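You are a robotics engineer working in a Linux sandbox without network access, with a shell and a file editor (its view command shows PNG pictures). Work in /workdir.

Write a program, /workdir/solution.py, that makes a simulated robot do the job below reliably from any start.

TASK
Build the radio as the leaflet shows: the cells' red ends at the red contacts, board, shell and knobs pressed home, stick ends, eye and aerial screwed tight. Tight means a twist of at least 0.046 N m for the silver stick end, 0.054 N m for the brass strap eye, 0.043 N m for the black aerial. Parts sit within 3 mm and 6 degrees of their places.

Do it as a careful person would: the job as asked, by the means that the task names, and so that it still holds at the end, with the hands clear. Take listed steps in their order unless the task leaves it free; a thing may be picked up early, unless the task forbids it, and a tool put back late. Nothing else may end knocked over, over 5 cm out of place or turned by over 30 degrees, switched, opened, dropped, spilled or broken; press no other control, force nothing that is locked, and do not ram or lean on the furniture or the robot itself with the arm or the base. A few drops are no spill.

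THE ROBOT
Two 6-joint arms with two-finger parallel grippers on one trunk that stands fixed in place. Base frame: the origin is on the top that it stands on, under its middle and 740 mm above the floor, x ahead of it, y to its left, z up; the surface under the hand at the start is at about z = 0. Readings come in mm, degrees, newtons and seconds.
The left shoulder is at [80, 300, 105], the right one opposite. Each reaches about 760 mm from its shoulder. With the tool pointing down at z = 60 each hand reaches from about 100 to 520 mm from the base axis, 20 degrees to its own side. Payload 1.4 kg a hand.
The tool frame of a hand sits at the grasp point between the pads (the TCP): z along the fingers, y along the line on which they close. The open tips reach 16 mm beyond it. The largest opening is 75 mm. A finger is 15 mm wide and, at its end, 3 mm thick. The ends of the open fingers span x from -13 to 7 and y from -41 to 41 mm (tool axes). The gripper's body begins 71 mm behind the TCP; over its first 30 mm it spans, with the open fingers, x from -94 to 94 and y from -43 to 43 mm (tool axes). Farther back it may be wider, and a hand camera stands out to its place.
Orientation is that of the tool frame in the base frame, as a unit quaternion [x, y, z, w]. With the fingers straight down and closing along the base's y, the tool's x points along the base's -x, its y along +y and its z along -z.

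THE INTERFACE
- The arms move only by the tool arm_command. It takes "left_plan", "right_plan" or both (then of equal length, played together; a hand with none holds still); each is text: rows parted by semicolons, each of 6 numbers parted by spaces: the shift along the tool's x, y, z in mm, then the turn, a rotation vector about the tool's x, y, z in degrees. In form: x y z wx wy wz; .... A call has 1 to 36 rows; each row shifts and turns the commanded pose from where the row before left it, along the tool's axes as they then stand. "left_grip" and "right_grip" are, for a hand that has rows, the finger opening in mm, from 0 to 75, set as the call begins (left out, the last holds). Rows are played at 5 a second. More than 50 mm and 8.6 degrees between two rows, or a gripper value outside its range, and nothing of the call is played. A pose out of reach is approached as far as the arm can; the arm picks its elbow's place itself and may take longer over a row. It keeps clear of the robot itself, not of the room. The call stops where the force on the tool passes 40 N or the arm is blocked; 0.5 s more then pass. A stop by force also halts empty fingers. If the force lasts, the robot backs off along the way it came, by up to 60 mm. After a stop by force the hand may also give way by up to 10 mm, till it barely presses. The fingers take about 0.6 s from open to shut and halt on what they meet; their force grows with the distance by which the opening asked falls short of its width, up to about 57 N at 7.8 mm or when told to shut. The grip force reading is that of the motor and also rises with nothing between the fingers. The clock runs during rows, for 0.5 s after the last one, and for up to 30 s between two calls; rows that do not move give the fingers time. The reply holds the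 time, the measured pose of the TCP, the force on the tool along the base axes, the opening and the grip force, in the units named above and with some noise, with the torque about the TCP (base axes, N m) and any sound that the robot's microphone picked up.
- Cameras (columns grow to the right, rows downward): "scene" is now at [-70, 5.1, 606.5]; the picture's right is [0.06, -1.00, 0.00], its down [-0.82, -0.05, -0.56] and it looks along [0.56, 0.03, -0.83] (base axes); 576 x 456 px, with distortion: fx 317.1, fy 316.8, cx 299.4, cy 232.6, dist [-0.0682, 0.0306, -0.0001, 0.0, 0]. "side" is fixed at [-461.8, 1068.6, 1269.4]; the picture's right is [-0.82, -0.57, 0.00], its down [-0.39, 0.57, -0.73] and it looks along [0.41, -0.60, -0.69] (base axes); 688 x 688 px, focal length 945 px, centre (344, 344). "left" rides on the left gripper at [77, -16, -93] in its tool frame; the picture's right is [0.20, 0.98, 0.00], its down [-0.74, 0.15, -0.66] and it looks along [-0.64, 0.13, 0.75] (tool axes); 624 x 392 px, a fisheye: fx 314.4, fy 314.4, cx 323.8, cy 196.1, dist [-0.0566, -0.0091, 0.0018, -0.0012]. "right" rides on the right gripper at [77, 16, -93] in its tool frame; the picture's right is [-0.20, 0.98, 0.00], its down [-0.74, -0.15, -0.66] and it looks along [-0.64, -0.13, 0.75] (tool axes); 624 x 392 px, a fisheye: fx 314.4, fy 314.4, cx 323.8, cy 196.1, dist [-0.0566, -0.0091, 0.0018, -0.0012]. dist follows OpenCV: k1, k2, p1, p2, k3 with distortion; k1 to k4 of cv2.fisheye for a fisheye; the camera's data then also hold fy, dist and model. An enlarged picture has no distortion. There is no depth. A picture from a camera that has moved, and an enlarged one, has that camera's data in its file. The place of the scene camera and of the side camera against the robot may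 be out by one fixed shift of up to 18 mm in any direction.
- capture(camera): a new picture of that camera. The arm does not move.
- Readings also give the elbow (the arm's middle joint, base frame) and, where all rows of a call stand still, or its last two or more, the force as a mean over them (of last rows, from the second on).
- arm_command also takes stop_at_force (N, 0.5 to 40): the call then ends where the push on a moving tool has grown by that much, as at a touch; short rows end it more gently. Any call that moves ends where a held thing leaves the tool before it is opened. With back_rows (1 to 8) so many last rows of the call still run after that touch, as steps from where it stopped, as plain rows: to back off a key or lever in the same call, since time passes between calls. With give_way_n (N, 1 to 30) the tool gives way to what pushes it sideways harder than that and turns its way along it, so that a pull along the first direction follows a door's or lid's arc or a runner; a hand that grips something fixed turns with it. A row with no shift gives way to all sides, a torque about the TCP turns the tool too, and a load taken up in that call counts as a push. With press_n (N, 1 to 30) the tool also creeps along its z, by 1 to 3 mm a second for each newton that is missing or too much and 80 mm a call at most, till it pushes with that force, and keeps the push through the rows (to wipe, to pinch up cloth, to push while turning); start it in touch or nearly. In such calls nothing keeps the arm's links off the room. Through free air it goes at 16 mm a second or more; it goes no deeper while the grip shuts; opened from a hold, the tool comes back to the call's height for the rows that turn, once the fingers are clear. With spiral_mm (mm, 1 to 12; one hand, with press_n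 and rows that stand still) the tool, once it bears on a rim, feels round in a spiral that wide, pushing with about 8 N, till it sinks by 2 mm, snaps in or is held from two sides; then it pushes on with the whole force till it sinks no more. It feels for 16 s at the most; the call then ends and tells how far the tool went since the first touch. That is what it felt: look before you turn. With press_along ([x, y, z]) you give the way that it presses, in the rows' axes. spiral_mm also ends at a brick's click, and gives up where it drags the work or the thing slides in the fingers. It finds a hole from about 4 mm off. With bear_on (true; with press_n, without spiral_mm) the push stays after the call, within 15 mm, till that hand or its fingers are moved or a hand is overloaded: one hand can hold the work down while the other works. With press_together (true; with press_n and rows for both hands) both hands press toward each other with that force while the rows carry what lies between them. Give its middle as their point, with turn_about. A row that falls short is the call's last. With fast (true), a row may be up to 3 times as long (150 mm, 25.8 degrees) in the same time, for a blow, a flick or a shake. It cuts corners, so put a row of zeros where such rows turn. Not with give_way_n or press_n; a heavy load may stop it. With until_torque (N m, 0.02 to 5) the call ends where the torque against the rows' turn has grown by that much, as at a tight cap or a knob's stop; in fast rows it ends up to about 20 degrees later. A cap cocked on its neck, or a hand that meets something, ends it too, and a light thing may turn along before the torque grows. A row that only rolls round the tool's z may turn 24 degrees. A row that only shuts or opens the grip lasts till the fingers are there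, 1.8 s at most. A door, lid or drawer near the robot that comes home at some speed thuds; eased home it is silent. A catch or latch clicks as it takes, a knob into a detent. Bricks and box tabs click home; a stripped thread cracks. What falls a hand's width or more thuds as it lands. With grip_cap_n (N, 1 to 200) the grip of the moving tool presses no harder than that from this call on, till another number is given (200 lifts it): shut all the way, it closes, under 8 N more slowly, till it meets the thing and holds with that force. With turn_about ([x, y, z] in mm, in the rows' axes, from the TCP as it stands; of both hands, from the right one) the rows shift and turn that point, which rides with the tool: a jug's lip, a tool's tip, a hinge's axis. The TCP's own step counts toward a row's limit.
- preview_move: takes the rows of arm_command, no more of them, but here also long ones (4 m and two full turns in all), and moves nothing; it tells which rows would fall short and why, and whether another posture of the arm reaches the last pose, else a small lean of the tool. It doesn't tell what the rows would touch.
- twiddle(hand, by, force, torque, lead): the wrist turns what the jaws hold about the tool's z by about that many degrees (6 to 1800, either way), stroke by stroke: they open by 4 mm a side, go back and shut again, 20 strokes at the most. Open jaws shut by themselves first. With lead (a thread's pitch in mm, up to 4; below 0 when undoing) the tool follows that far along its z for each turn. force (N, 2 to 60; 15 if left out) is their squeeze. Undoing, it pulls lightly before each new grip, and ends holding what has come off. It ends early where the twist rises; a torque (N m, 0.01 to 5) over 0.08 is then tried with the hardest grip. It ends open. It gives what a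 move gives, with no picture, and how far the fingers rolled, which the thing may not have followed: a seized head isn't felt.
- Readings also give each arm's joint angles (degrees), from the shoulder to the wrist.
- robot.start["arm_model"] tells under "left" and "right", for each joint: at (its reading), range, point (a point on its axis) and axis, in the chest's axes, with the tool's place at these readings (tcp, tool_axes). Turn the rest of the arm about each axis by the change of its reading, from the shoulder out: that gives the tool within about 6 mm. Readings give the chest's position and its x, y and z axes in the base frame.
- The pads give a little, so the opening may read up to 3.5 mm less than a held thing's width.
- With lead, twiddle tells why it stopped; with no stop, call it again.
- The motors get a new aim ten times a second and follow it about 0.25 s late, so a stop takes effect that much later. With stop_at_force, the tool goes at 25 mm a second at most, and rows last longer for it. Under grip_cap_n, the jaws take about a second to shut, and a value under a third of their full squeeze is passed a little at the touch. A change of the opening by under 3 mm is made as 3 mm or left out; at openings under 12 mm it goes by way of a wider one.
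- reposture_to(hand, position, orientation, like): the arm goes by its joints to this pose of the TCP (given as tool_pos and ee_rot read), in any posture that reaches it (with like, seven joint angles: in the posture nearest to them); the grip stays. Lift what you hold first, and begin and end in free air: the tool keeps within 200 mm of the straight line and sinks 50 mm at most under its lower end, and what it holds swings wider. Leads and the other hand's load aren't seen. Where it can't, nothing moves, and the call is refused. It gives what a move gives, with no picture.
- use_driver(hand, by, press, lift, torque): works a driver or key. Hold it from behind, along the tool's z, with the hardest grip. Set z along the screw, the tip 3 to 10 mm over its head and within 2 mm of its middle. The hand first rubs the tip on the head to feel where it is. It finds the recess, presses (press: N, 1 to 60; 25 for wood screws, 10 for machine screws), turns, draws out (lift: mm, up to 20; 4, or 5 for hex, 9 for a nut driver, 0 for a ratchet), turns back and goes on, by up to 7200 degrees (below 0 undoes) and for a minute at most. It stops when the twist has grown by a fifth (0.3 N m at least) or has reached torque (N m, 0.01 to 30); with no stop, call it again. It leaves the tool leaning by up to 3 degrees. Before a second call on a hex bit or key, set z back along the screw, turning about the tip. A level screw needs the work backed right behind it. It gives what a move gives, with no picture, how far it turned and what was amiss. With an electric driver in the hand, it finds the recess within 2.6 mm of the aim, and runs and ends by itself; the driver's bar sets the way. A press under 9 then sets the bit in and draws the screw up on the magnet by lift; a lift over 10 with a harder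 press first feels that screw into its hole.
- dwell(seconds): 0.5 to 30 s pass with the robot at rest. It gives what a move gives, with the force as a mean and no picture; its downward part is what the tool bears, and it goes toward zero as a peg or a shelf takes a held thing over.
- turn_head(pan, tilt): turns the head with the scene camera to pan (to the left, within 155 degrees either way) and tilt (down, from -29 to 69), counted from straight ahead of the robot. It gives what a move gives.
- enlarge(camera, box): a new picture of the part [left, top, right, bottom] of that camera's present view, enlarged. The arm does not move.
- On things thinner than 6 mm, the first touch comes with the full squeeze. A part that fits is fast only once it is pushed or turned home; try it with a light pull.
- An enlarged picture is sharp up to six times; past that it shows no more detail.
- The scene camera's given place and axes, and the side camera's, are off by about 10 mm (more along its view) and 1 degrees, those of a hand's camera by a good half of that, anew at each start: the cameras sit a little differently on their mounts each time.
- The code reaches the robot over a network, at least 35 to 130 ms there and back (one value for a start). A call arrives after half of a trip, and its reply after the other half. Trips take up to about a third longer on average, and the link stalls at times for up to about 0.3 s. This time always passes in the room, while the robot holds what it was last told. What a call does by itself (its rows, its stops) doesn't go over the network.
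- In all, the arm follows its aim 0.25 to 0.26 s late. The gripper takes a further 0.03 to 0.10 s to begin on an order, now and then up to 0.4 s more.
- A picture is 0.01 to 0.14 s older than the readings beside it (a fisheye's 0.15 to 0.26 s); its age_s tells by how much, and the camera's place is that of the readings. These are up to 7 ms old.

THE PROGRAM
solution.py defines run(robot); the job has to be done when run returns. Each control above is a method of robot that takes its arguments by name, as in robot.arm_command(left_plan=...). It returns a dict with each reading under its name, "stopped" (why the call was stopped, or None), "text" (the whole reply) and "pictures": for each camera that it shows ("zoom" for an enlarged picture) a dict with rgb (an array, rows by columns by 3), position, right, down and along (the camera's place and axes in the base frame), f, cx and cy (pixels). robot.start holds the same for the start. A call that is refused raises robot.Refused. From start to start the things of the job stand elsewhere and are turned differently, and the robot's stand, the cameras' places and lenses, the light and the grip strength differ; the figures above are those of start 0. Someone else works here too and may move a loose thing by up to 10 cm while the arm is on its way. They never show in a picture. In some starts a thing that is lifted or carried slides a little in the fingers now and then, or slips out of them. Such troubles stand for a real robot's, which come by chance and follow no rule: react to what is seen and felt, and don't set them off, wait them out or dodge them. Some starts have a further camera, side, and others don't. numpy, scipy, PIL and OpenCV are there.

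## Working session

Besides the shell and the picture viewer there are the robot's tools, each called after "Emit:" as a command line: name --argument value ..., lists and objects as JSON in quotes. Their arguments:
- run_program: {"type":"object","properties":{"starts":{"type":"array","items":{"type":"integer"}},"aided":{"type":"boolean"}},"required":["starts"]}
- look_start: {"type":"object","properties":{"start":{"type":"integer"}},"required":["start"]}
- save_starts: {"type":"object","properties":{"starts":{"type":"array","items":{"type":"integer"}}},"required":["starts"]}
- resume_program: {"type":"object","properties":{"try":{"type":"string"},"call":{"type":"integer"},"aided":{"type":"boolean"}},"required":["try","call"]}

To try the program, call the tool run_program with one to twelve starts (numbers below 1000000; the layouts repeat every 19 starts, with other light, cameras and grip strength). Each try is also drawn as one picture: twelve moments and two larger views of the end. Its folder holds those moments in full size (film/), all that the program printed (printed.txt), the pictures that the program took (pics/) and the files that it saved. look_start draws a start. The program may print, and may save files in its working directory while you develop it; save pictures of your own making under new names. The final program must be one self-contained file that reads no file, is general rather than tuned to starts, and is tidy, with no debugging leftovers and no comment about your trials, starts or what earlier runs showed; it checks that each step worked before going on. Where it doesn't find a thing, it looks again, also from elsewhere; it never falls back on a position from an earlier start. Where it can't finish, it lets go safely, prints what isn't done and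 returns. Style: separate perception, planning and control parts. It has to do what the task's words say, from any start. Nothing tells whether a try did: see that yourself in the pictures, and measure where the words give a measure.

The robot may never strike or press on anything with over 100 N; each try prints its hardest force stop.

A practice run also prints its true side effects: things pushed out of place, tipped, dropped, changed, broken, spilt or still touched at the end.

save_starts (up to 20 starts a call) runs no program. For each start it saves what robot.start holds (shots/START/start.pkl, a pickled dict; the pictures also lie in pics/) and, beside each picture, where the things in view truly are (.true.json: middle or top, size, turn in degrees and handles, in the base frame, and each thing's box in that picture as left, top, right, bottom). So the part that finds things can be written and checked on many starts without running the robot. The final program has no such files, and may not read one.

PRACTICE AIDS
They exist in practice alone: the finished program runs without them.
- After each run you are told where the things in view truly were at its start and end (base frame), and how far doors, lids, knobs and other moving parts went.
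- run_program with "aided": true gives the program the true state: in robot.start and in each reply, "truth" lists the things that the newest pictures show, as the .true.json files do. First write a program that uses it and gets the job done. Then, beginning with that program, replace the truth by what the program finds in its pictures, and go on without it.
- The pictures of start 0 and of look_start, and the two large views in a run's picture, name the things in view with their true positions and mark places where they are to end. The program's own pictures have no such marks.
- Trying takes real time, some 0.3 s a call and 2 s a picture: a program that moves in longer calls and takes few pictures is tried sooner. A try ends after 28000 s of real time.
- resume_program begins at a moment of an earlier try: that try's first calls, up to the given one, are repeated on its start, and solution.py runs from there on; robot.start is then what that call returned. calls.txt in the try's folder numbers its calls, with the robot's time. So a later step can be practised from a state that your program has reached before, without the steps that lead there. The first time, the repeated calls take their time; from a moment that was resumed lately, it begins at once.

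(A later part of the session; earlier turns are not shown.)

```bash
cd /workdir; cat src/g_map.py src/h_arms.py src/i_calibration.py
```

```text
# ======================================================================
# Perception: what stands where
# ======================================================================

CLEARLY_SEEN, FOUND = 0.62, 0.38  # scores of a sighting


class HeightMap:
    """The height of whatever stands on the table, in cells of a millimetre."""

    ORIGIN, SIZE = np.array([-150, -700]), (1000, 1550)
    MARGINS = (1, 3, 6, 12, 18, 24)

    def __init__(self, things):
        """things lists (shape, pose) pairs."""
        self.heights = np.zeros(self.SIZE, np.float32)
        solids = [apply(T, corners) for shape, T in things for corners in shape.solids]
        for corners in sorted(solids, key=lambda c: c[:, 2].max()):
            outline = cv2.convexHull(np.round(16 * (corners[:, :2] - self.ORIGIN)[:, ::-1]).astype(np.int32))
            cv2.fillConvexPoly(self.heights, outline, float(corners[:, 2].max()), shift=4)

    @staticmethod
    def _disc(radius):
        return cv2.getStructuringElement(cv2.MORPH_ELLIPSE, (2 * radius + 1,) * 2)

    def _widened(self):
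        layers = [self.heights]
        for growth in np.diff(np.r_[0, self.MARGINS]):
            layers.append(cv2.dilate(layers[-1], self._disc(growth)))
        return np.array(layers[1:])

    def _narrowed(self):
        return cv2.erode(self.heights, self._disc(2))

    def _cells(self, points):
        return tuple(np.clip((points[..., k] - self.ORIGIN[k] + 0.5).astype(int), 0, self.SIZE[k] - 1) for k in (0, 1))

    def height(self, points, level):
        """The greatest height within the margin of this level around each point."""
        return self._widened[(np.minimum(level, len(self.MARGINS) - 1), *self._cells(points))]

    def floor(self, points):
        """The height of what is wide enough to carry a part at these points."""
        return self._narrowed[self._cells(points)]


@dataclass(eq=False)
class Part:
    kind: Kind
    T: np.ndarray = None  # None while it is in a hand or its place is unknown
    seat: int = None      # which of its kind's seats it has been put on
    sure: bool = True     # false while it is open which end of it has the hole


class Bench:
    """The table with the arms, the radio, the leaflet and the parts."""

    def __init__(self, arms, radio):
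        self.arms, self.radio = arms, radio
        self.leaflet = (leaflet_shape(760)[1], radio @ LEAFLET_PLACE)  # until it is found, wherever it might stand
        self.parts = [Part(kind) for kind in LEAFLET_ORDER for _ in kind.seats]
        self.misses = []  # (kind, point) wherever a close look has not found what was expected

    def seat_pose(self, kind, seat):
        return self.radio @ kind.seats[seat]

    def placed(self, without=None):
        return [part for part in self.parts if part.T is not None and part is not without]

    def heights(self, without=None):
        fixed = [(MAT, self.radio), (BACK, self.radio), (WALLS, self.radio), (STAND, np.eye(4)), self.leaflet]
        return HeightMap(fixed + [(part.kind.shape, part.T) for part in self.placed(without)])

    def hiders(self, picture, point, radius, without=None):
        """What may stand between a picture's camera and a ball around this point."""
        def in_the_way(centre, size):
            sight = point - picture.eye
            along = np.clip((centre - picture.eye) @ sight / (sight @ sight), 0, 1)
            return norm(picture.eye + along * sight - centre) < size + radius
        things = [(part.kind.shape, part.T, 1.0) for part in self.placed(without)
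                  if in_the_way(apply(part.T, part.kind.middle), part.kind.radius)]
        if without is not BACK and in_the_way(self.radio[:3, 3], 120):
            things.append((BACK, self.radio, 1.0))
        return things + picture.hiders

    def on_table(self, points):
        """For each point: is it on the part of the table where loose things can lie?"""
        x, y = apply(inverse(self.radio), points)[..., :2].T
        return (np.abs(x) < 600) & (y < 330) & (points[..., 0] > 30)

    def likely_places(self, pictures, kind):
        """Points at which the pictures have a patch that could be a part of this kind, the most telling first."""
        known = [(BACK, self.radio), (JIG, self.radio), (STAND, np.eye(4)), self.leaflet]
        known += [(part.kind.shape, part.T) for part in self.placed()]
        places = []
        for picture in pictures:
            pixels, strengths = colour_patches(picture, kind, known + [hider[:2] for hider in picture.hiders])
            points = picture.at_height(pixels, MAT_TOP + 10)
            places += [place for place, fine in zip(zip(strengths, points), self.on_table(points)) if fine]
        chosen = []
        for _, point in sorted(places, key=lambda place: -place[0]):
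            if all(norm(point - other) > 0.7 * kind.radius for other in chosen):
                chosen.append(point)
        return chosen

    def sight(self, picture, part, near, reach):
        """The best reading of a picture as this part, resting within reach of a point."""
        kind, ground = part.kind, self.heights(without=part)
        hiders = self.hiders(picture, near, kind.radius, without=part)
        sighting = locate(picture, kind, near, reach, ground, hiders)
        sighting.score *= min(1, share_in_view(picture, kind.shape, sighting.T, hiders) / 0.7)
        return sighting

    def search(self, view, overviews):
        """Finds the parts whose places are unknown. view(point, radius) takes a closer picture."""
        tried = {}
        for count, least in ((2, CLEARLY_SEEN), (5, CLEARLY_SEEN), (8, FOUND)):
            for part in sorted(self.lost(), key=lambda part: SEARCH_ORDER.index(part.kind)):
                kind, best = part.kind, Sighting(None, least)
                for point in self.likely_places(overviews, kind)[:count]:
                    key = (kind, *np.round(point))
                    if key not in tried:
                        tried[key] = self.sight(view(point, 2 * kind.radius + 15), part, point, kind.radius / 2)
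                    if tried[key].score > best.score and self.has_room(kind, tried[key].T):
                        best = tried[key]
                    if best.score > CLEARLY_SEEN:
                        break
                part.T, part.sure = best.T, False

    def lost(self):
        return [part for part in self.parts if part.T is None]

    def has_room(self, kind, T):
        """Can a part of this kind be at pose T, where no other is and where it has not been missed before?"""
        centre = apply(T, kind.middle)
        if any(missed is kind and norm(point - centre) < 12 for missed, point in self.misses):
            return False
        return all(part.kind.shape.distance(apply(inverse(part.T), centre[None]))[0] > 3 for part in self.placed())


# ======================================================================
# Arms: kinematics
#
# Joint angles q are turn, shoulder, elbow, wrist pitch, wrist yaw and
# roll. All functions here take whole arrays of postures or poses.
# ======================================================================

JOINT_RANGE = np.array([[-148, -88, 2, -88, 2, -118], [173, 118, 175, 88, 178, 118]], float)


def turns_about(axis, angles):
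    """Rotation matrices about axis 0, 1 or 2."""
    a, b = (axis + 1) % 3, (axis + 2) % 3
    R = np.zeros(np.shape(angles) + (3, 3))
    R[..., axis, axis] = 1
    R[..., a, a] = R[..., b, b] = np.cos(np.radians(angles))
    R[..., b, a] = np.sin(np.radians(angles))
    R[..., a, b] = -R[..., b, a]
    return R


def poses(positions, R):
    T = np.zeros(positions.shape[:-1] + (4, 4))
    T[..., :3, :3], T[..., :3, 3], T[..., 3, 3] = R, positions, 1
    return T


def joint_margin(q):
    """Degrees left to the nearest end of a joint's range; far below zero if out of reach."""
    return np.nan_to_num(np.minimum(q - JOINT_RANGE[0], JOINT_RANGE[1] - q).min(axis=-1), nan=-99)


class Arm:
    """An arm's links, with as much of its errors as is known."""

    SHOULDER, TCP = np.array([20.0, 0, 105]), np.array([-44.0, 0, -166.3])
    UPPER, FOREARM, BEND, WRIST = 264.0, 252.24, 13.76, 74.0
    MASSES = (1.3, 1.0, 0.5, 0.4, 0.7)  # kg, of the links after the shoulder

    def __init__(self, side, errors=np.zeros((4, 6))):
        self.side = side
        self.sign = 1 if side == 'right' else -1
        self.set_errors(errors)

    def set_errors(self, errors):
        """Rows: the joints' offsets, their sag per N m, the step of the camera's mount and that of the base."""
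        self.offsets, self.softness, self.mount_step, base_step = errors
        self.base, self.base_axes = np.array([60, -300 * self.sign, 0]) + base_step[:3], turn(base_step[3:])

    def chain(self, q):
        """The places of shoulder, elbow and the two wrist joints, the axes of all joints, and the tool's pose."""
        q = np.moveaxis(q + self.offsets, -1, 0)
        turned = self.base_axes @ turns_about(2, self.sign * q[0])
        shoulder = self.base + turned @ self.SHOULDER
        elbow = shoulder + self.UPPER * (turned @ turns_about(1, q[1]))[..., 2]
        wrist = elbow + self.FOREARM * (turned @ turns_about(1, q[1] + q[2] - self.BEND))[..., 2]
        pitched = turned @ turns_about(1, q[1] + q[2] + q[3] - 180)
        palm = wrist - self.WRIST * pitched[..., 2]
        yawed = pitched @ turns_about(0, self.sign * (90 - q[4]))
        rolled = yawed @ turns_about(2, -self.sign * q[5])
        axes = [self.sign * turned[..., 2]] + 3 * [turned[..., 1]] + [-self.sign * pitched[..., 0], -self.sign * yawed[..., 2]]
        return [shoulder, elbow, wrist, palm], axes, poses(palm + rolled @ self.TCP, rolled @ DOWN)

    def forward(self, q):
        return self.chain(q)[2]

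    def shape(self, q):
        """A rough hull of the arm in this posture."""
        joints, _, T = self.chain(q)
        ball = np.array(list(itertools.product((-1, 0, 1), repeat=3)), float)
        ends = [joint + 48 * unit(ball) for joint in joints]
        ends.append(apply(T, ball * (110, 50, 65) + (0, 0, -45)))
        hull = Shape()
        for link in itertools.pairwise(ends):
            hull.solid(np.vstack(link))
        return hull

    def backward(self, T):
        """The joint angles, elbow up, for these poses of the tool; NaN where the arm is too short."""
        R = self.base_axes.T @ T[..., :3, :3] @ DOWN
        palm = (T[..., :3, 3] - self.base) @ self.base_axes - R @ self.TCP
        swing = np.degrees(np.arctan2(palm[..., 1], palm[..., 0]))
        M = turns_about(2, -swing) @ R
        pitch = np.arctan2(M[..., 0, 2], M[..., 2, 2])
        out = np.hypot(palm[..., 0], palm[..., 1]) + self.WRIST * np.sin(pitch) - self.SHOULDER[0]
        up = palm[..., 2] + self.WRIST * np.cos(pitch) - self.SHOULDER[2]
        cosine = (out ** 2 + up ** 2 - self.UPPER ** 2 - self.FOREARM ** 2) / (2 * self.UPPER * self.FOREARM)
        bend = np.arccos(np.where(np.abs(cosine) <= 1, cosine, np.nan))
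        lift = np.arctan2(out, up) - np.arctan2(self.FOREARM * np.sin(bend), self.UPPER + self.FOREARM * np.cos(bend))
        lift, bend = np.degrees(lift), np.degrees(bend) + self.BEND
        yaw = 90 + self.sign * np.degrees(np.arcsin(np.clip(M[..., 1, 2], -1, 1)))
        roll = -self.sign * np.degrees(np.arctan2(M[..., 1, 0], M[..., 1, 1]))
        pitch = np.degrees(pitch) + 180 - lift - bend
        return np.stack([self.sign * swing, lift, bend, pitch, yaw, roll], axis=-1) - self.offsets

    def sag(self, q):
        """How far each joint gives under the arm's own weight."""
        (shoulder, elbow, wrist, palm), axes, T = self.chain(q)
        centres = [(shoulder + elbow) / 2, (elbow + wrist) / 2, wrist, palm, (T @ [-40, 0, -100, 1])[..., :3]]
        torques = [0 * palm[..., 0]]
        for k, joint in enumerate([shoulder, elbow, wrist, palm, palm]):
            lever = sum(mass * (centre - joint) for mass, centre in zip(self.MASSES[k:], centres[k:]))
            torques.append((axes[k + 1] * np.cross(lever, -9.81e-3 * Z)).sum(axis=-1))
        return self.softness * np.stack(torques, axis=-1)


# ======================================================================
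# Arms: correcting the readings by sight
# ======================================================================

def carried(T):
    """The matrix that turns a small step of a frame into the step of pose T, which rides on that frame."""
    back = T[:3, :3].T
    return np.block([[back, np.radians(back @ np.cross(np.eye(3), T[:3, 3]).T)], [np.zeros((3, 3)), back]])


class Calibration:
    """The errors of both arms and the place of the radio, estimated together from the hands' cameras."""

    USUAL_ERRORS = [(0, 0.2, 0, 0, 0, 0), (0, 0.04, 0.06, 0.34, 1.05, 0.2), (0, 0, 0, 0, 0, 0), (0, 0, -0.8, 0, -0.8, 0)]
    ERROR_SPREADS = [(0.7, 0.5, 0.7, 1.6, 1.8, 1.8), (0.01, 0.03, 0.06, 0.1, 0.25, 0.3), (6, 6, 6, 0.7, 0.7, 0.7),
                     (6, 4, 1.2, 0.3, 0.35, 0.01)]
    USUAL = np.r_[np.ravel(2 * USUAL_ERRORS), 0, 0, 0]
    SPREADS = np.r_[np.ravel(2 * ERROR_SPREADS), 25, 25, 2]
    UNEXPLAINED = np.diag(np.repeat((0.3, 0.07), 3) ** 2)

    def __init__(self, stated_mounts):
        """stated_mounts gives for each arm the pose of its camera in the tool's frame, as the robot tells it."""
        self.stated_mounts, self.arms = stated_mounts, list(stated_mounts)
        self.rough_radio = np.eye(4)
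        self.covariance = np.diag(self.SPREADS ** 2)
        self.views = []
        self._adopt(self.USUAL)

    def _places(self, arm):
        return 24 * self.arms.index(arm) + np.arange(24).reshape(4, 6)

    def _adopt(self, values):
        self.values = values
        for arm in self.arms:
            arm.set_errors(values[self._places(arm)])

    def mount(self, arm):
        return stepped(self.stated_mounts[arm], arm.mount_step)

    @property
    def radio(self):
        x, y, yaw = self.values[-3:]
        return self.rough_radio @ pose((x, y, 0), rot_z(yaw))

    def _expected(self, arm, read):
        """The camera's pose against the radio at these joint readings, or against the tool if there are none."""
        if read is None:
            return self.mount(arm)
        return inverse(self.radio) @ arm.forward(read + arm.sag(read)) @ self.mount(arm)

    def slopes(self, arm, read):
        """How the expected pose of the camera steps with each of the estimated values."""
        values, centre = self.values, self._expected(arm, read)
        slopes = np.zeros(centre.shape[:-2] + (6, len(values)))
        for k in [*self._places(arm).ravel(), -3, -2, -1]:
            self._adopt(values + 0.01 * np.eye(len(values))[k])
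            D = np.linalg.solve(centre, self._expected(arm, read))
            slopes[..., k] = np.concatenate([D[..., :3, 3], np.degrees(D[..., [2, 0, 1], [1, 2, 0]])], axis=-1) / 0.01
        self._adopt(values)
        return slopes

    def add_view(self, arm, read, camera, fit):
        """Takes in a fit of the radio, or of the fingers if read is None, made with the camera at this pose."""
        seen = inverse(fit.T) @ camera
        covariance = np.linalg.inv(fit.information + 1e-3 * np.eye(6))
        if read is None:
            covariance += np.diag([0.6, 0.2, 0.8, 0.2, 0.2, 0.3]) ** 2
        covariance = carried(seen) @ covariance @ carried(seen).T + self.UNEXPLAINED * (read is not None)
        self.views.append((arm, read, seen, np.linalg.inv(covariance)))
        slopes = [self.slopes(*view[:2]) for view in self.views]
        for _ in range(3):
            information, gradient = np.diag(self.SPREADS ** -2), (self.USUAL - self.values) / self.SPREADS ** 2
            for (arm, read, seen, weight), slope in zip(self.views, slopes):
                miss = step_between(self._expected(arm, read), seen)
                weight = weight / max(1, miss @ weight @ miss / 30) ** 0.5
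                information += slope.T @ weight @ slope
                gradient += slope.T @ weight @ miss
            self.covariance = np.linalg.inv(information)
            self._adopt(self.values + self.covariance @ gradient)

    def doubt(self, slopes):
        """How much a view with these slopes would tell."""
        spread = slopes @ self.covariance @ slopes.swapaxes(-1, -2) + self.UNEXPLAINED
        return np.linalg.slogdet(spread)[1] - np.linalg.slogdet(self.UNEXPLAINED)[1]
```

```bash
cd /workdir; cat src/k_plan.py
```

```text
# ======================================================================
# Planning: room for the hand
# ======================================================================

TIP = 16.0  # how far the fingertips reach past the TCP
# The finger, from its tip back: z, x of its slanted edge, thickness, level of the margin that it needs.
FINGER = [(16, -6, 3, 0), (12, -9, 3.7, 0), (7, -13, 4.5, 0), (1, -18, 5.5, 1), (-9, -27, 7.2, 1), (-19, -35, 11, 2),
          (-30, -45, 15, 2), (-41, -61, 19.5, 2), (-52, -78, 25, 2), (-62, -94, 30, 3)]
# For ever wider margins: the room wanted under the fingertips and under the rest, and the cost of lacking it.
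CROWDING = [(1.2, 3.0, np.inf), (1.7, 5.0, 4.0), (2.2, 8.0, 2.0), (2.2, 11.0, 0.7)]
LEAST_JOINT_MARGIN = 3.5


@functools.lru_cache(maxsize=256)
def hand_points(arm, narrowest, widest):
    """Points on the hand, in the tool's frame, while it opens from one width to another, and their margin levels."""
    rows = []
    for z, back, thickness, level in FINGER:
        pitch = 4 + 4 * level + 4 * (level > 1)
        outer = widest / 2 + thickness
        for x in np.linspace(back, 7, int(np.ceil((7 - back) / pitch)) + 1):
            for y in np.linspace(narrowest / 2 + 1, outer, int(np.ceil((outer - narrowest / 2 - 1) / pitch)) + 1):
                rows += [(x, y, z, level), (x, -y, z, level)]
    rows += [(x, y, z, 3) for x in np.linspace(-94, 10, 6) for y in (-43, -15, 15, 43) for z in (-71, -105)]
    rows += [(x, arm.sign * y, z, 3) for x, z in [(35, -100), (62, -90), (78, -80), (94, -95)] for y in (3, 29)]
    rows += [(-44 + x, y, -145, 4) for x, y, _ in 35 * circle(6)]
    rows = np.array(rows)
    return rows[:, :3], rows[:, 3].astype(int)


def crowding(heights, tools, points, levels):
    """For each pose of the tool, a cost for how near its points come to other things; infinite if they touch."""
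    world = points @ tools[:, :3, :3].swapaxes(1, 2) + tools[:, None, :3, 3]
    cost = np.zeros(len(tools))
    suspects = np.arange(len(tools))
    for wider, (under_tips, under_rest, price) in reversed(list(enumerate(CROWDING))):
        room = world[suspects, :, 2] - heights.height(world[suspects], levels + wider)
        suspects = suspects[(room < np.where(levels == 0, under_tips, under_rest)).any(axis=1)]
        cost[suspects] += price
    return cost


def distance_to_line(points, a, b):
    along = np.clip(((points - a) * (b - a)).sum(axis=-1) / ((b - a) ** 2).sum(axis=-1), 0, 1)
    return norm(points - a - along[..., None] * (b - a))


def room_to_itself(arm, q):
    """Roughly how far the hand and wrist stay from the robot's own base, upper arm and mast."""
    (shoulder, elbow, wrist, palm), _, T = arm.chain(q)
    balls = [((T @ np.r_[centre, 1])[..., :3], radius) for centre, radius in
             [((0, 0, 0), 12), ((-42, 0, -63), 64), ((80, 18 * arm.sign, -95), 14)]] + [(palm, 40), (wrist, 56)]
    body = [(arm.base, arm.base + 90 * Z, 72), (shoulder, elbow, 40), (0 * Z, 28 * Z, 68), (90 * Z, 600 * Z - 80 * X, 22)]
    return np.min([distance_to_line(centre, a, b) - radius - girth for centre, radius in balls for a, b, girth in body], axis=0)


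def strain(arm, q):
    """A cost for postures near the ends of the joints' ranges or near the robot itself; infinite if past them."""
    cost = np.full(len(q), np.inf)
    margin = joint_margin(q)
    fine = margin > LEAST_JOINT_MARGIN
    room = room_to_itself(arm, q[fine])
    cost[fine] = ((np.maximum(12 - margin[fine], 0) / 6) ** 2 + (np.maximum(45 - q[fine, 2], 0) / 12) ** 2
                  + np.where(room > 0, np.maximum(25 - room, 0) / 4, np.inf))
    return cost


def links_touch(arm, q, heights):
    """For each posture: does the elbow, forearm or wrist come too near to anything?"""
    (_, elbow, wrist, palm), _, _ = arm.chain(q)
    centres = np.stack([elbow, (elbow + wrist) / 2, wrist, palm], axis=1)
    points = centres[:, :, None] + 43 * circle(8) - 35 * Z
    return (points[..., 2] < heights.height(points, 4)).any(axis=(1, 2))


# ======================================================================
# Planning: grasps, and the legs by which a part gets to its seat
# ======================================================================

HOVER = 45.0       # the hand looks at a part from so far back
LIFT = 22.0        # a held part is lifted and lowered straight over this height
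TAKE_GAP = 5.0     # room between each finger and the part before they close
RELEASE_GAP = 2.5  # the same after they have let go
LEAN = 10.0        # a steeply held part is set down leaning by so much, and settles
LEG_COST = 14.0
LEAST_STROKE = 50  # an arm that can turn a part by less at a time is not given a thread


@dataclass(eq=False)
class Grasp:
    T: np.ndarray  # the tool's pose in the part's frame
    width: float
    slant: float   # the angle between the fingers and the part's own down
    cost: float


@dataclass
class Leg:
    """One carry of a part, from where it lies to a place on the table or to its seat."""
    arm: Arm
    grasp: Grasp
    take: np.ndarray  # the tool's poses at both ends
    put: np.ndarray
    last: bool
    cost: float


@functools.lru_cache(maxsize=None)
def grasps_of(kind):
    upright = [(0, 1), (0, 0.6), (15, 0.7), (30, 0.4)]
    steep = [(slant, share) for slant in (45, 52, 135, 142) for share in (0, 0.4)]
    lying = [(90, 1), (90, 0.6), (72, 0.6), (108, 0.6)]
    ways = lying + steep + [(58, 0.3), (122, 0.3)] if kind is CELL else upright
    if kind is not CELL and len(kind.rests) > 1:
        ways = ways + steep + lying + [(180, 0.6)]
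    grasps = []
    for hold, (slant, share) in itertools.product(kind.holds, ways):
        across = X if hold.closing is None else np.array(hold.closing)
        for side, way in itertools.product((1, -1) if kind.spins == 1 else (1,), (1, -1) if slant % 180 else (1,)):
            along = turn(way * slant * across) @ -Z
            R = np.c_[np.cross(side * across, along), side * across, along]
            T = pose(hold.centre + (share * hold.depth - TIP) * along, R)
            grasps.append(Grasp(T, hold.width, slant, 2.5 * (1 - share) + hold.width / 50))
    return grasps


def twins(kind, T):
    """The poses that are the same as T to the fingers."""
    if kind.spins or abs(T[2, 2]) > 0.8:
        count = kind.spins or 24
        return [T @ pose(R=rot_z(360 * k / count)) for k in range(count)]
    level = T @ pose(R=rot_z(90 + heading(T[2, :3])))
    return [level, level @ pose(R=rot_z(180))]


def leaned(tools, grasps, kind):
    """The tool's poses for setting down, turned toward upright where they are steep."""
    tools = tools.copy()
    if kind is not AERIAL:
        for k in np.flatnonzero(tools[:, 2, 2] > -np.cos(np.radians(40))):
            tools[k] = tools[k] @ leaning_step(kind, grasps[k], np.sign(tools[k, 2, 0]))
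            tools[k, 2, 3] += np.sin(np.radians(LEAN)) * grasps[k].width / 2
    return tools


@functools.lru_cache(maxsize=None)
def leaning_step(kind, grasp, way):
    middle = pose(apply(inverse(grasp.T), kind.middle))
    return middle @ pose(R=rot_y(-way * LEAN)) @ inverse(middle)


class Access:
    """What it costs each arm to take or put a part at each of some places with each grasp."""

    def __init__(self, arms, kind, places, heights, purpose, barred=(), grasps=None):
        grasps = np.array(grasps or grasps_of(kind))
        alike = [twins(kind, T) for T in places]
        owners = np.repeat(np.arange(len(places)), [len(group) for group in alike])
        tools = np.concatenate(alike)[:, None] @ np.array([grasp.T for grasp in grasps])
        steepest = {'take': 50, 'put': 60, 'seat': 21 if kind.fastening == 'set' else 17 if kind is AERIAL else 5}[purpose]
        twin, grasp = np.nonzero((tools[..., 2, 2] < -np.cos(np.radians(steepest))) & (np.abs(tools[..., 2, 1]) < 0.33))
        tools = leaned(tools[twin, grasp], grasps[grasp], kind) if purpose == 'put' else tools[twin, grasp]
        self.costs = np.full((len(places), len(arms), len(grasps)), np.inf)
        self.tools = np.zeros(self.costs.shape + (4, 4))
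        for a, arm in enumerate(arms):
            costs = self._costs(kind, arm, tools, grasps[grasp], heights, purpose, barred)
            if purpose == 'seat' and kind.fastening == 'screw':
                stroke = 2 * len(screwing_stroke(arm, kind, places[0], heights))
                costs += THREAD_TURN / stroke if stroke >= LEAST_STROKE else np.inf
            order = np.argsort(-costs)
            self.costs[owners[twin[order]], a, grasp[order]] = costs[order]
            self.tools[owners[twin[order]], a, grasp[order]] = tools[order]

    @staticmethod
    def _costs(kind, arm, tools, grasps, heights, purpose, barred):
        q = arm.backward(tools)
        tilt = np.degrees(np.arccos(np.clip(-tools[:, 2, 2], -1, 1)))
        costs = strain(arm, q) + (tilt / (6 if purpose == 'seat' else 25)) ** 2 + 8 * np.abs(tools[:, 2, 1])
        costs += (q[:, 5] / 100) ** 2 * (4 if purpose == 'seat' and kind.fastening == 'screw' else 0.5)
        hovers = poses(tools[:, :3, 3] - HOVER * tools[:, :3, 2], tools[:, :3, :3])
        lifted = poses(tools[:, :3, 3] + (LIFT + kind.entry * (purpose == 'seat')) * Z, tools[:, :3, :3])
        costs += 0.5 * strain(arm, arm.backward(hovers)) + 0.5 * strain(arm, arm.backward(lifted))
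        for other, T in barred:
            if other is arm:
                alike = np.einsum('nij,ij->n', tools[:, :3, :3], T[:3, :3]) > 1 + 2 * np.cos(np.radians(12))
                costs[alike & (norm(tools[:, :3, 3] - T[:3, 3]) < 12)] = np.inf
        costs[np.isnan(costs)] = np.inf
        for ends in (tools, hovers):
            fine = np.flatnonzero(costs < np.inf)
            costs[fine[links_touch(arm, arm.backward(ends[fine]), heights)]] = np.inf
        widths = np.array([grasp.width for grasp in grasps])
        raised = poses(tools[:, :3, 3] + kind.spare * Z * (purpose == 'seat'), tools[:, :3, :3])
        for width in set(widths):
            chosen = np.flatnonzero((widths == width) & (costs < np.inf))
            points = hand_points(arm, width, width + 2 * (TAKE_GAP if purpose == 'take' else RELEASE_GAP))
            costs[chosen] += crowding(heights, raised[chosen], *points)
            chosen = chosen[costs[chosen] < np.inf]
            costs[chosen] += 0.5 * crowding(heights, hovers[chosen], *points)
        return costs


def free_spots(kind, bench, heights, count=26):
    """Level, empty spots on the mat and the table before it, spread over where the hands work best."""
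    spots = np.array([(x, y, 0) for x in range(130, 480, 10) for y in range(-340, 480, 10)], float)
    spots[:, 2] = heights.floor(spots)
    flat = norm((kind.corners - kind.middle)[:, :2]).max() if kind in (AERIAL, FRONT) else kind.radius
    around = spots[:, None] + np.vstack([r * circle(int(r / 2) + 6) for r in np.linspace(0, flat + 4, int(flat / 8) + 2)])
    level = (heights.floor(around) > spots[:, 2:] - 0.5).all(axis=1) & (spots[:, 2] < MAT_TOP + 0.5)
    spots = spots[level & (heights.height(around, 3) < spots[:, 2:] + 0.5).all(axis=1)]
    openness = (heights.height(spots[:, None] + np.vstack([r * circle(12) for r in (30, 60, 90)]), 4) < 15).mean(axis=1)
    reach = np.sort([np.abs(norm(spots - arm.base) - 310) for arm in bench.arms], axis=0)
    merit = 3 * openness - reach[0] / 100 - np.minimum(reach[1], 200) / 150 + (spots[:, 2] > 0)
    chosen = []
    while len(chosen) < count and np.isfinite(merit).any():
        chosen.append(spots[merit.argmax()])
        merit[norm(spots - chosen[-1]) < 42] = -np.inf
    return chosen


def resting_places(kind, T, spots):
    """Poses in which the part, now at pose T, could be set down on these spots."""
    natural = kind.rests[0]
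    rests = [natural] if abs(T[2, :3] @ natural if kind is CELL else max(T[2, 2], 0)) > 0.8 or kind is CELL else kind.rests
    places = []
    for up in [up for up in rests if up[2] > -0.5 and (kind.spins or not up[1])]:
        period = 360 if up[2] < 0.5 else 360 / kind.spins if kind.spins else 20
        for yaw in np.arange(0, period, 20):
            R = rot_z(yaw) @ turn_onto(up, Z)
            low = ((kind.corners - kind.middle) @ R[2]).min()
            places += [pose(spot - low * Z - R @ kind.middle, R) for spot in spots]
    return places


def stopovers(kind, T, seating, bench, heights, barred):
    """Places on the table for a part that is now at pose T, the Access to them, and the cost of the way on from each.

    seating holds what it costs to seat the part with each arm and grasp.
    """
    places = resting_places(kind, T, free_spots(kind, bench, heights))
    if not places:
        raise Setback(f'there is no free place for the {kind.name}')
    takes = Access(bench.arms, kind, places, heights, 'take', barred).costs + [grasp.cost for grasp in grasps_of(kind)]
    puts = Access(bench.arms, kind, places, heights, 'put', barred)
    onward = seating
    for _ in range(3):
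        from_place = LEG_COST + (takes + onward).min(axis=(1, 2))
        onward = np.minimum(seating, (puts.costs + from_place[:, None, None]).min(axis=0))
    return places, puts, from_place


def plan_leg(part, seat, bench, barred, near=None):
    """The first leg of the cheapest way to the seat, or None.

    barred lists (arm, tool pose) pairs to stay away from; near is such a pair for a hand that is already there.
    """
    arms, kind, heights = bench.arms, part.kind, bench.heights(without=part)
    source = Access(arms, kind, [part.T], heights, 'take', barred)
    goal = Access(arms, kind, [seat], heights, 'seat', barred)
    first = source.costs[0] + [grasp.cost for grasp in grasps_of(kind)]
    if not part.sure:
        first += 6 * (np.abs(source.tools[0, ..., :3, 2] @ part.T[:3, 2]) < 0.5)
    if near:
        turned = 3 - np.einsum('gij,ij->g', source.tools[0, arms.index(near[0]), :, :3, :3], near[1][:3, :3])
        first[arms.index(near[0])] -= 2.5 * (turned < 0.06) + 1

    def leg(a, g, put, last, cost):
        return Leg(arms[a], grasps_of(kind)[g], source.tools[0, a, g], put, last, cost) if cost < np.inf else None

    totals = first + goal.costs[0]
    a, g = np.unravel_index(totals.argmin(), totals.shape)
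    best = leg(a, g, goal.tools[0, a, g], True, totals[a, g])
    if totals[a, g] < LEG_COST + 2 + first.min() + goal.costs.min() or first.min() == np.inf:
        return best
    _, puts, onward = stopovers(kind, part.T, goal.costs[0], bench, heights, barred)
    totals = first + puts.costs + onward[:, None, None]
    place, a, g = np.unravel_index(totals.argmin(), totals.shape)
    if best is None or totals[place, a, g] < best.cost:
        return leg(a, g, puts.tools[place, a, g], False, totals[place, a, g])
    return best


def plan_put(kind, T, arm, grasp, seat, bench, barred):
    """The tool's pose for setting down a part that is held at pose T, where it can best be taken again."""
    heights = bench.heights()
    seating = Access(bench.arms, kind, [seat], heights, 'seat', barred).costs[0]
    places, _, onward = stopovers(kind, T, seating, bench, heights, barred)
    puts = Access([arm], kind, places, heights, 'put', barred, [grasp])
    totals = puts.costs[:, 0, 0] + np.minimum(onward, 20 * LEG_COST)
    if totals.min() == np.inf:
        raise Setback(f'the {kind.name} cannot be set down as it is held')
    return puts.tools[totals.argmin(), 0, 0]


# ======================================================================
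# Planning: paths
# ======================================================================

def between(a, b, pitch=3.0):
    """Postures from a to b, evenly in the joints."""
    return np.linspace(a, b, int(np.abs(b - a).max() / pitch) + 2)


def straight(A, B, pitch=8.0):
    """Poses of the tool on the straight way from A to B."""
    step = step_between(A, B)
    count = int(max(norm(step[:3]) / pitch, norm(step[3:]) / 4)) + 1
    return np.array([stepped(A, step * k / count) for k in range(count + 1)])


def rising(arm, T, height):
    """Postures that take the tool straight up from T, tilting outward only as far as the arm's reach asks."""
    postures, tilts = [arm.backward(T)], np.arange(0, 70, 1.5)
    pitch_axis = rot_z(arm.sign * postures[0][0]) @ Y
    turns = np.array([turn(-tilt * pitch_axis) for tilt in tilts]) @ T[:3, :3]
    least = min(LEAST_JOINT_MARGIN, joint_margin(postures[0]) - 0.5)
    for z in np.arange(T[2, 3] + 10, height + 10, 10):
        q = arm.backward(poses(np.tile([*T[:2, 3], z], (len(turns), 1)), turns))
        fine = np.flatnonzero((joint_margin(q) >= least) & (q[:, 2] > min(30, postures[0][2])))
        if not len(fine):
            break
        postures.append(q[fine[0]])
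        turns = turns[fine[0]:]
    return np.array(postures)


def plan_route(arm, start, goal, heights, opening, load=None):
    """Stretches of postures from one pose of the tool to another, no higher than is needed; None if there is no way.

    load holds points of a held part, in the tool's frame.
    """
    points, levels = hand_points(arm, round(opening), round(opening))
    if load is not None:
        points, levels = np.vstack([points, load]), np.r_[levels, np.ones(len(load), int)]
    at_ends = crowding(heights, np.array([start, goal]), points, levels).max()

    def cost_of(up, across, down):
        everything = np.vstack([up, across, down])
        room = room_to_itself(arm, everything)
        if links_touch(arm, everything, heights).any() or room.min() < min(5, room[0] - 1, room[-1] - 1):
            return np.inf
        tools = arm.forward(across)
        away = np.minimum(norm(tools[:, :3, 3] - start[:3, 3]), norm(tools[:, :3, 3] - goal[:3, 3]))
        tools[:, 2, 3] -= np.clip(away / 3 - 2, 0, 8)
        far = crowding(heights, tools[away > 30], points, np.maximum(levels, 2)).max(initial=0)
        near = crowding(heights, tools[(away > 4) & (away <= 30)], points, levels).max(initial=0)
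        return max(far, near - min(at_ends, 7))

    best = (np.inf, None)
    for via, height in itertools.product([None, (0, 95, 65, 90), (15, 70, 45, 90)], (0, 70, 90, 110, 130, 155, 185, 220)):
        up, down = rising(arm, start, height), rising(arm, goal, height)[::-1]
        halfway = (up[-1] + down[0]) / 2
        stops = [up[-1], np.r_[halfway[0], via, halfway[5]], down[0]] if via else [up[-1], down[0]]
        across = np.vstack([between(a, b, 1.5) for a, b in zip(stops, stops[1:])])
        cost = cost_of(up, across, down) + bool(via)
        if cost < best[0]:
            best = (cost, [stretch for stretch in (up, across, down) if len(stretch) > 1])
        if best[0] <= bool(via):
            break
    return best[1]


def circling(arm, T, axis, heights, opening):
    """The postures, two degrees apart, through which the tool can turn clockwise about an upright axis.

    Returns them with the index of the one at pose T.
    """
    spins = np.arange(-240, 241, 2)
    tools = pose(axis) @ poses(np.zeros((len(spins), 3)), turns_about(2, -spins)) @ pose(-axis) @ T
    q, here = arm.backward(tools), len(spins) // 2
    fine = strain(arm, q) < np.inf
    fine[fine] = ~links_touch(arm, q[fine], heights)
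    fine[fine] = crowding(heights, tools[fine] + 1.5 * UPWARD, *hand_points(arm, opening, opening)) < np.inf
    fine[here] = True
    blocked = np.r_[-1, np.flatnonzero(~fine), len(spins)]
    first, end = blocked[blocked < here].max() + 1, blocked[blocked > here].min()
    return q[first:end], here - first


def screwing_stroke(arm, kind, T, heights):
    """The postures of the longest clockwise turn that the upright tool can give a part at pose T."""
    hold = kind.holds[0]
    point = T[:3, 3] + (hold.centre[2] - hold.depth / 2 + TIP) * Z
    tools = np.array([pose(point, rot_z(yaw) @ DOWN) for yaw in range(0, 360, 60)])
    tools = tools[strain(arm, arm.backward(tools)) < np.inf]
    strokes = [circling(arm, tool, point, heights, hold.width + 2 * TAKE_GAP)[0] for tool in tools]
    return max(strokes, key=len, default=np.zeros((0, 6)))


def calibration_postures(arm, calibration, heights, count=300):
    """Clear postures of many kinds from which the hand's camera sees the whole back shell."""
    draws = np.random.default_rng(0).uniform([-30, -40, 45, 0, 45, -112], [110, 50, 140, 82, 135, 112], (60000, 6))
    tools = arm.forward(draws)
    sight = np.linalg.solve(tools, np.r_[calibration.radio[:3, 3], 1][:, None])[:, :3, 0] - calibration.mount(arm)[:3, 3]
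    seen = ((unit(sight) @ unit([-0.3, -0.1 * arm.sign, 1]) > np.cos(np.radians(14))) & (norm(sight) > 210)
            & ((tools[:, :3, :3] @ unit(sight)[..., None])[:, 2, 0] < -0.5) & (norm(sight) < 430) & (tools[:, 2, 3] > 135))
    q = draws[seen]
    q = q[(strain(arm, q) < 2) & ~links_touch(arm, q, heights)]
    points, levels = hand_points(arm, 75, 75)
    return q[crowding(heights, arm.forward(q) - 105 * UPWARD, points, levels + 3) < np.inf][:count]
```

```bash
cd /workdir; cat src/m_rig.py
```

```text
# ======================================================================
# Control: moves and pictures
# ======================================================================

FRICTION_PLAY = np.array([0.6, 0.8, 1.0, 1.0, 0.6, 1.0])  # a joint has to be turned so far to be sure to follow


def plan_text(rows):
    return '; '.join(' '.join(f'{value:.3f}' for value in row) for row in rows)


def rows_along(start, path, pace, easing):
    """Rows from the start through a dense path of poses, each at most pace mm long, and ever shorter if easing."""
    rows, last = [], start
    for T, following in zip(path, [*path[1:], None]):
        step = None if following is None else step_between(last, following)
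        longest = min(pace, 1 + 0.4 * norm(path[-1][:3, 3] - last[:3, 3])) if easing else pace
        if step is None or norm(step[:3]) > longest or norm(step[3:]) > 8.3:
            for U in straight(last, T, 45)[1:] if norm(step_between(last, T)[3:]) > 8.5 else [T]:
                rows.append(step_between(last, U))
                last = U
    return rows


def zoom_box(lens, camera, point, radius):
    """The part of a camera's plain picture that holds a ball around a point."""
    centre = apply(inverse(camera), point)
    pixel, half = lens.pixels(centre)[0], radius * lens.focal[0] / norm(centre)
    pixel = np.clip(pixel, half / 2, lens.size - half / 2)
    return [int(v) for v in np.r_[np.maximum(pixel - half, 0), np.minimum(pixel + half, lens.size)]]


class Rig:
    """The robot, with its latest readings and what is known of its errors."""

    def __init__(self, robot):
        self.robot, self.readings = robot, robot.start
        self.heard = ''  # the sounds since this was last cleared
        pictures = robot.start['pictures']
        self.hands = {arm: Hand(self, arm, Lens(pictures[arm.side])) for arm in (Arm('left'), Arm('right'))}
        self.calibration = Calibration({arm: inverse(hand.read_pose) @ camera_pose(pictures[arm.side])
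                                        for arm, hand in self.hands.items()})
        self.scene_lens, self.scene_camera = Lens(pictures['scene']), camera_pose(pictures['scene'])

    def call(self, control, **arguments):
        try:
            reply = getattr(self.robot, control)(**arguments)
        except self.robot.Refused as refusal:
            raise Setback(f'{control} was refused: {refusal}') from refusal
        if 'left_tool_pos' in reply:
            self.readings = reply
        self.heard += ' '.join(line for line in reply['text'].splitlines() if 'heard' in line)
        return reply

    def scene_picture(self, point, radius):
        box = zoom_box(self.scene_lens, self.scene_camera, point, radius)
        return Picture(self.call('enlarge', camera='scene', box=box)['pictures']['zoom'], self.scene_camera)


class Hand:
    """One arm with its gripper and camera. All poses given to it are true ones, not readings."""

    def __init__(self, rig, arm, lens):
        self.rig, self.arm, self.lens = rig, arm, lens
        self.ideal = Arm(arm.side)  # the arm as the robot's readings have it
        self.parked = False

    def reading(self, name):
        return self.rig.readings[f'{self.arm.side}_{name}']

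    @property
    def read_pose(self):
        return pose(self.reading('tool_pos'), Rotation.from_quat(self.reading('ee_rot')).as_matrix())

    @property
    def joints(self):
        read = self.ideal.backward(self.read_pose)
        return read + self.arm.sag(read)

    @property
    def T(self):
        return self.arm.forward(self.joints)

    @property
    def width(self):
        return self.reading('width')

    def picture(self, point, radius):
        """An enlarged picture of a ball around a point; it also notes the joint readings and the tool's pose."""
        calibration = self.rig.calibration
        box = zoom_box(self.lens, self.T @ calibration.mount(self.arm), point, radius)
        data = self.rig.call('enlarge', camera=self.arm.side, box=box)['pictures']['zoom']
        read = self.ideal.backward(camera_pose(data) @ inverse(calibration.stated_mounts[self.arm]))
        tool = self.arm.forward(read + self.arm.sag(read))
        picture = Picture(data, tool @ calibration.mount(self.arm), [(finger_shape(round(2 * self.width) / 2), tool, -0.4)])
        picture.read, picture.tool = read, tool
        return picture

    def commands(self, postures):
        """The poses to ask for, so that the arm comes to these postures."""
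        return self.ideal.forward(postures - self.arm.sag(postures))

    def rows(self, stretches, pace, easing=False):
        """Rows along stretches of postures, with a halt after each."""
        rows, last = [], self.read_pose
        for postures in stretches:
            if not np.isfinite(postures).all():
                raise Setback('a pose is out of reach')
            path = self.commands(postures)
            rows += rows_along(last, path, pace, easing) + [np.zeros(6)]
            last = path[-1]
        return rows

    def play(self, rows, opening=None, **options):
        self.parked = False
        if opening is not None:
            options[f'{self.arm.side}_grip'] = float(np.clip(opening, 0, 75))
        for first in range(0, len(rows), 36):
            reply = self.rig.call('arm_command', **{f'{self.arm.side}_plan': plan_text(rows[first:first + 36])}, **options)
            if reply['stopped'] or 'out of reach' in reply['text']:
                break
        return reply

    def follow(self, stretches, opening=None, pace=42.0):
        """A move through free air."""
        reply = self.play(self.rows(stretches, pace) + [np.zeros(6)], opening)
        miss = step_between(self.T, self.arm.forward(stretches[-1][-1]))
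        if reply['stopped'] or norm(miss[:3]) > 15 or norm(miss[3:]) > 6:
            raise Setback(f'the {self.arm.side} arm stopped short: {reply["stopped"] or "out of reach"}')

    def line_to(self, T):
        return [self.arm.backward(straight(self.T, T, 0.5))]

    def go_straight(self, T, opening=None, pace=15.0):
        self.follow(self.line_to(T), opening, pace)

    def ease_to(self, T, opening=None):
        """Goes straight to T, slowly over the last millimetres, where the joints' friction then lags evenly."""
        self.play(self.rows(self.line_to(T), 12, easing=True), opening)

    def approach(self, T, back, free=False):
        """Backs off and comes slowly to T, which makes up for the miss of a like approach before.

        If the tool is free to swerve, every joint is moved, so that its friction and play end up as before.
        """
        goal = self.arm.backward(T)
        away = self.arm.backward(shifted(T, 4 * back)) - goal
        if not np.isfinite(away).all():
            raise Setback('a pose is out of reach')
        away = np.where(away > -0.05, 1, -1) * np.maximum(np.abs(away), FRICTION_PLAY * free)
        path = [self.read_pose, *self.commands(np.linspace(goal + away, goal, 5))]
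        rows = [step_between(A, B) for A, B in zip(path, path[1:])]
        self.play([rows[0], np.zeros(6), *rows[1:], np.zeros(6)])

    def settle_at(self, T, tolerance, back):
        """Comes to rest at T, within a tolerance across and along the way back."""
        for _ in range(4):
            miss = self.T[:3, 3] - T[:3, 3]
            if norm(np.cross(miss, back)) < tolerance[0] and abs(miss @ back) < tolerance[1]:
                return
            self.approach(T, back)

    def feel_to(self, T, force):
        """Goes straight toward T until the tool is pushed back with this force. True if it met something."""
        return bool(self.play(self.rows(self.line_to(T), 2.5), stop_at_force=force)['stopped'])

    def pushing(self, force):
        """The options of a move that pushes straight down with this force."""
        return {'press_n': force, 'press_along': [float(v) for v in -self.T[2, :3]]}

    def press(self, force, seconds, **options):
        """Pushes straight down, from a touch or nearly."""
        return self.play([np.zeros(6)] * round(5 * seconds), **self.pushing(force), **options)

    def twist(self, postures, torque, **options):
        """Turns through these postures until it takes this torque. Returns the angle, and whether the torque came."""
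        before = self.T
        rows = [step_between(A, B) for A, B in itertools.pairwise(self.commands(postures[::4]))]
        stopped = self.play(rows, until_torque=torque, **options)['stopped']
        if stopped and 'torque' not in stopped:
            raise Setback(f'the turn was stopped: {stopped}')
        return (heading(before[:, 1]) - heading(self.T[:, 1]) + 60) % 360 - 60, bool(stopped)

    def ease_off(self):
        """Takes back a push, so that the hand stays where it is when the fingers open."""
        self.press(1.5, 1.2)

    def grip(self, opening, **options):
        return self.play([np.zeros(6)], opening, **options)

    def falls_short(self, stretches):
        """Would the robot refuse part of this way, to keep clear of itself?"""
        path = np.vstack(stretches)
        path = self.commands(path[np.linspace(0, len(path) - 1, 24).astype(int)])
        rows = [step_between(A, B) for A, B in zip([self.read_pose, *path], path)]
        return 'fall short' in self.rig.call('preview_move', **{f'{self.arm.side}_plan': plan_text(rows)})['text']
```

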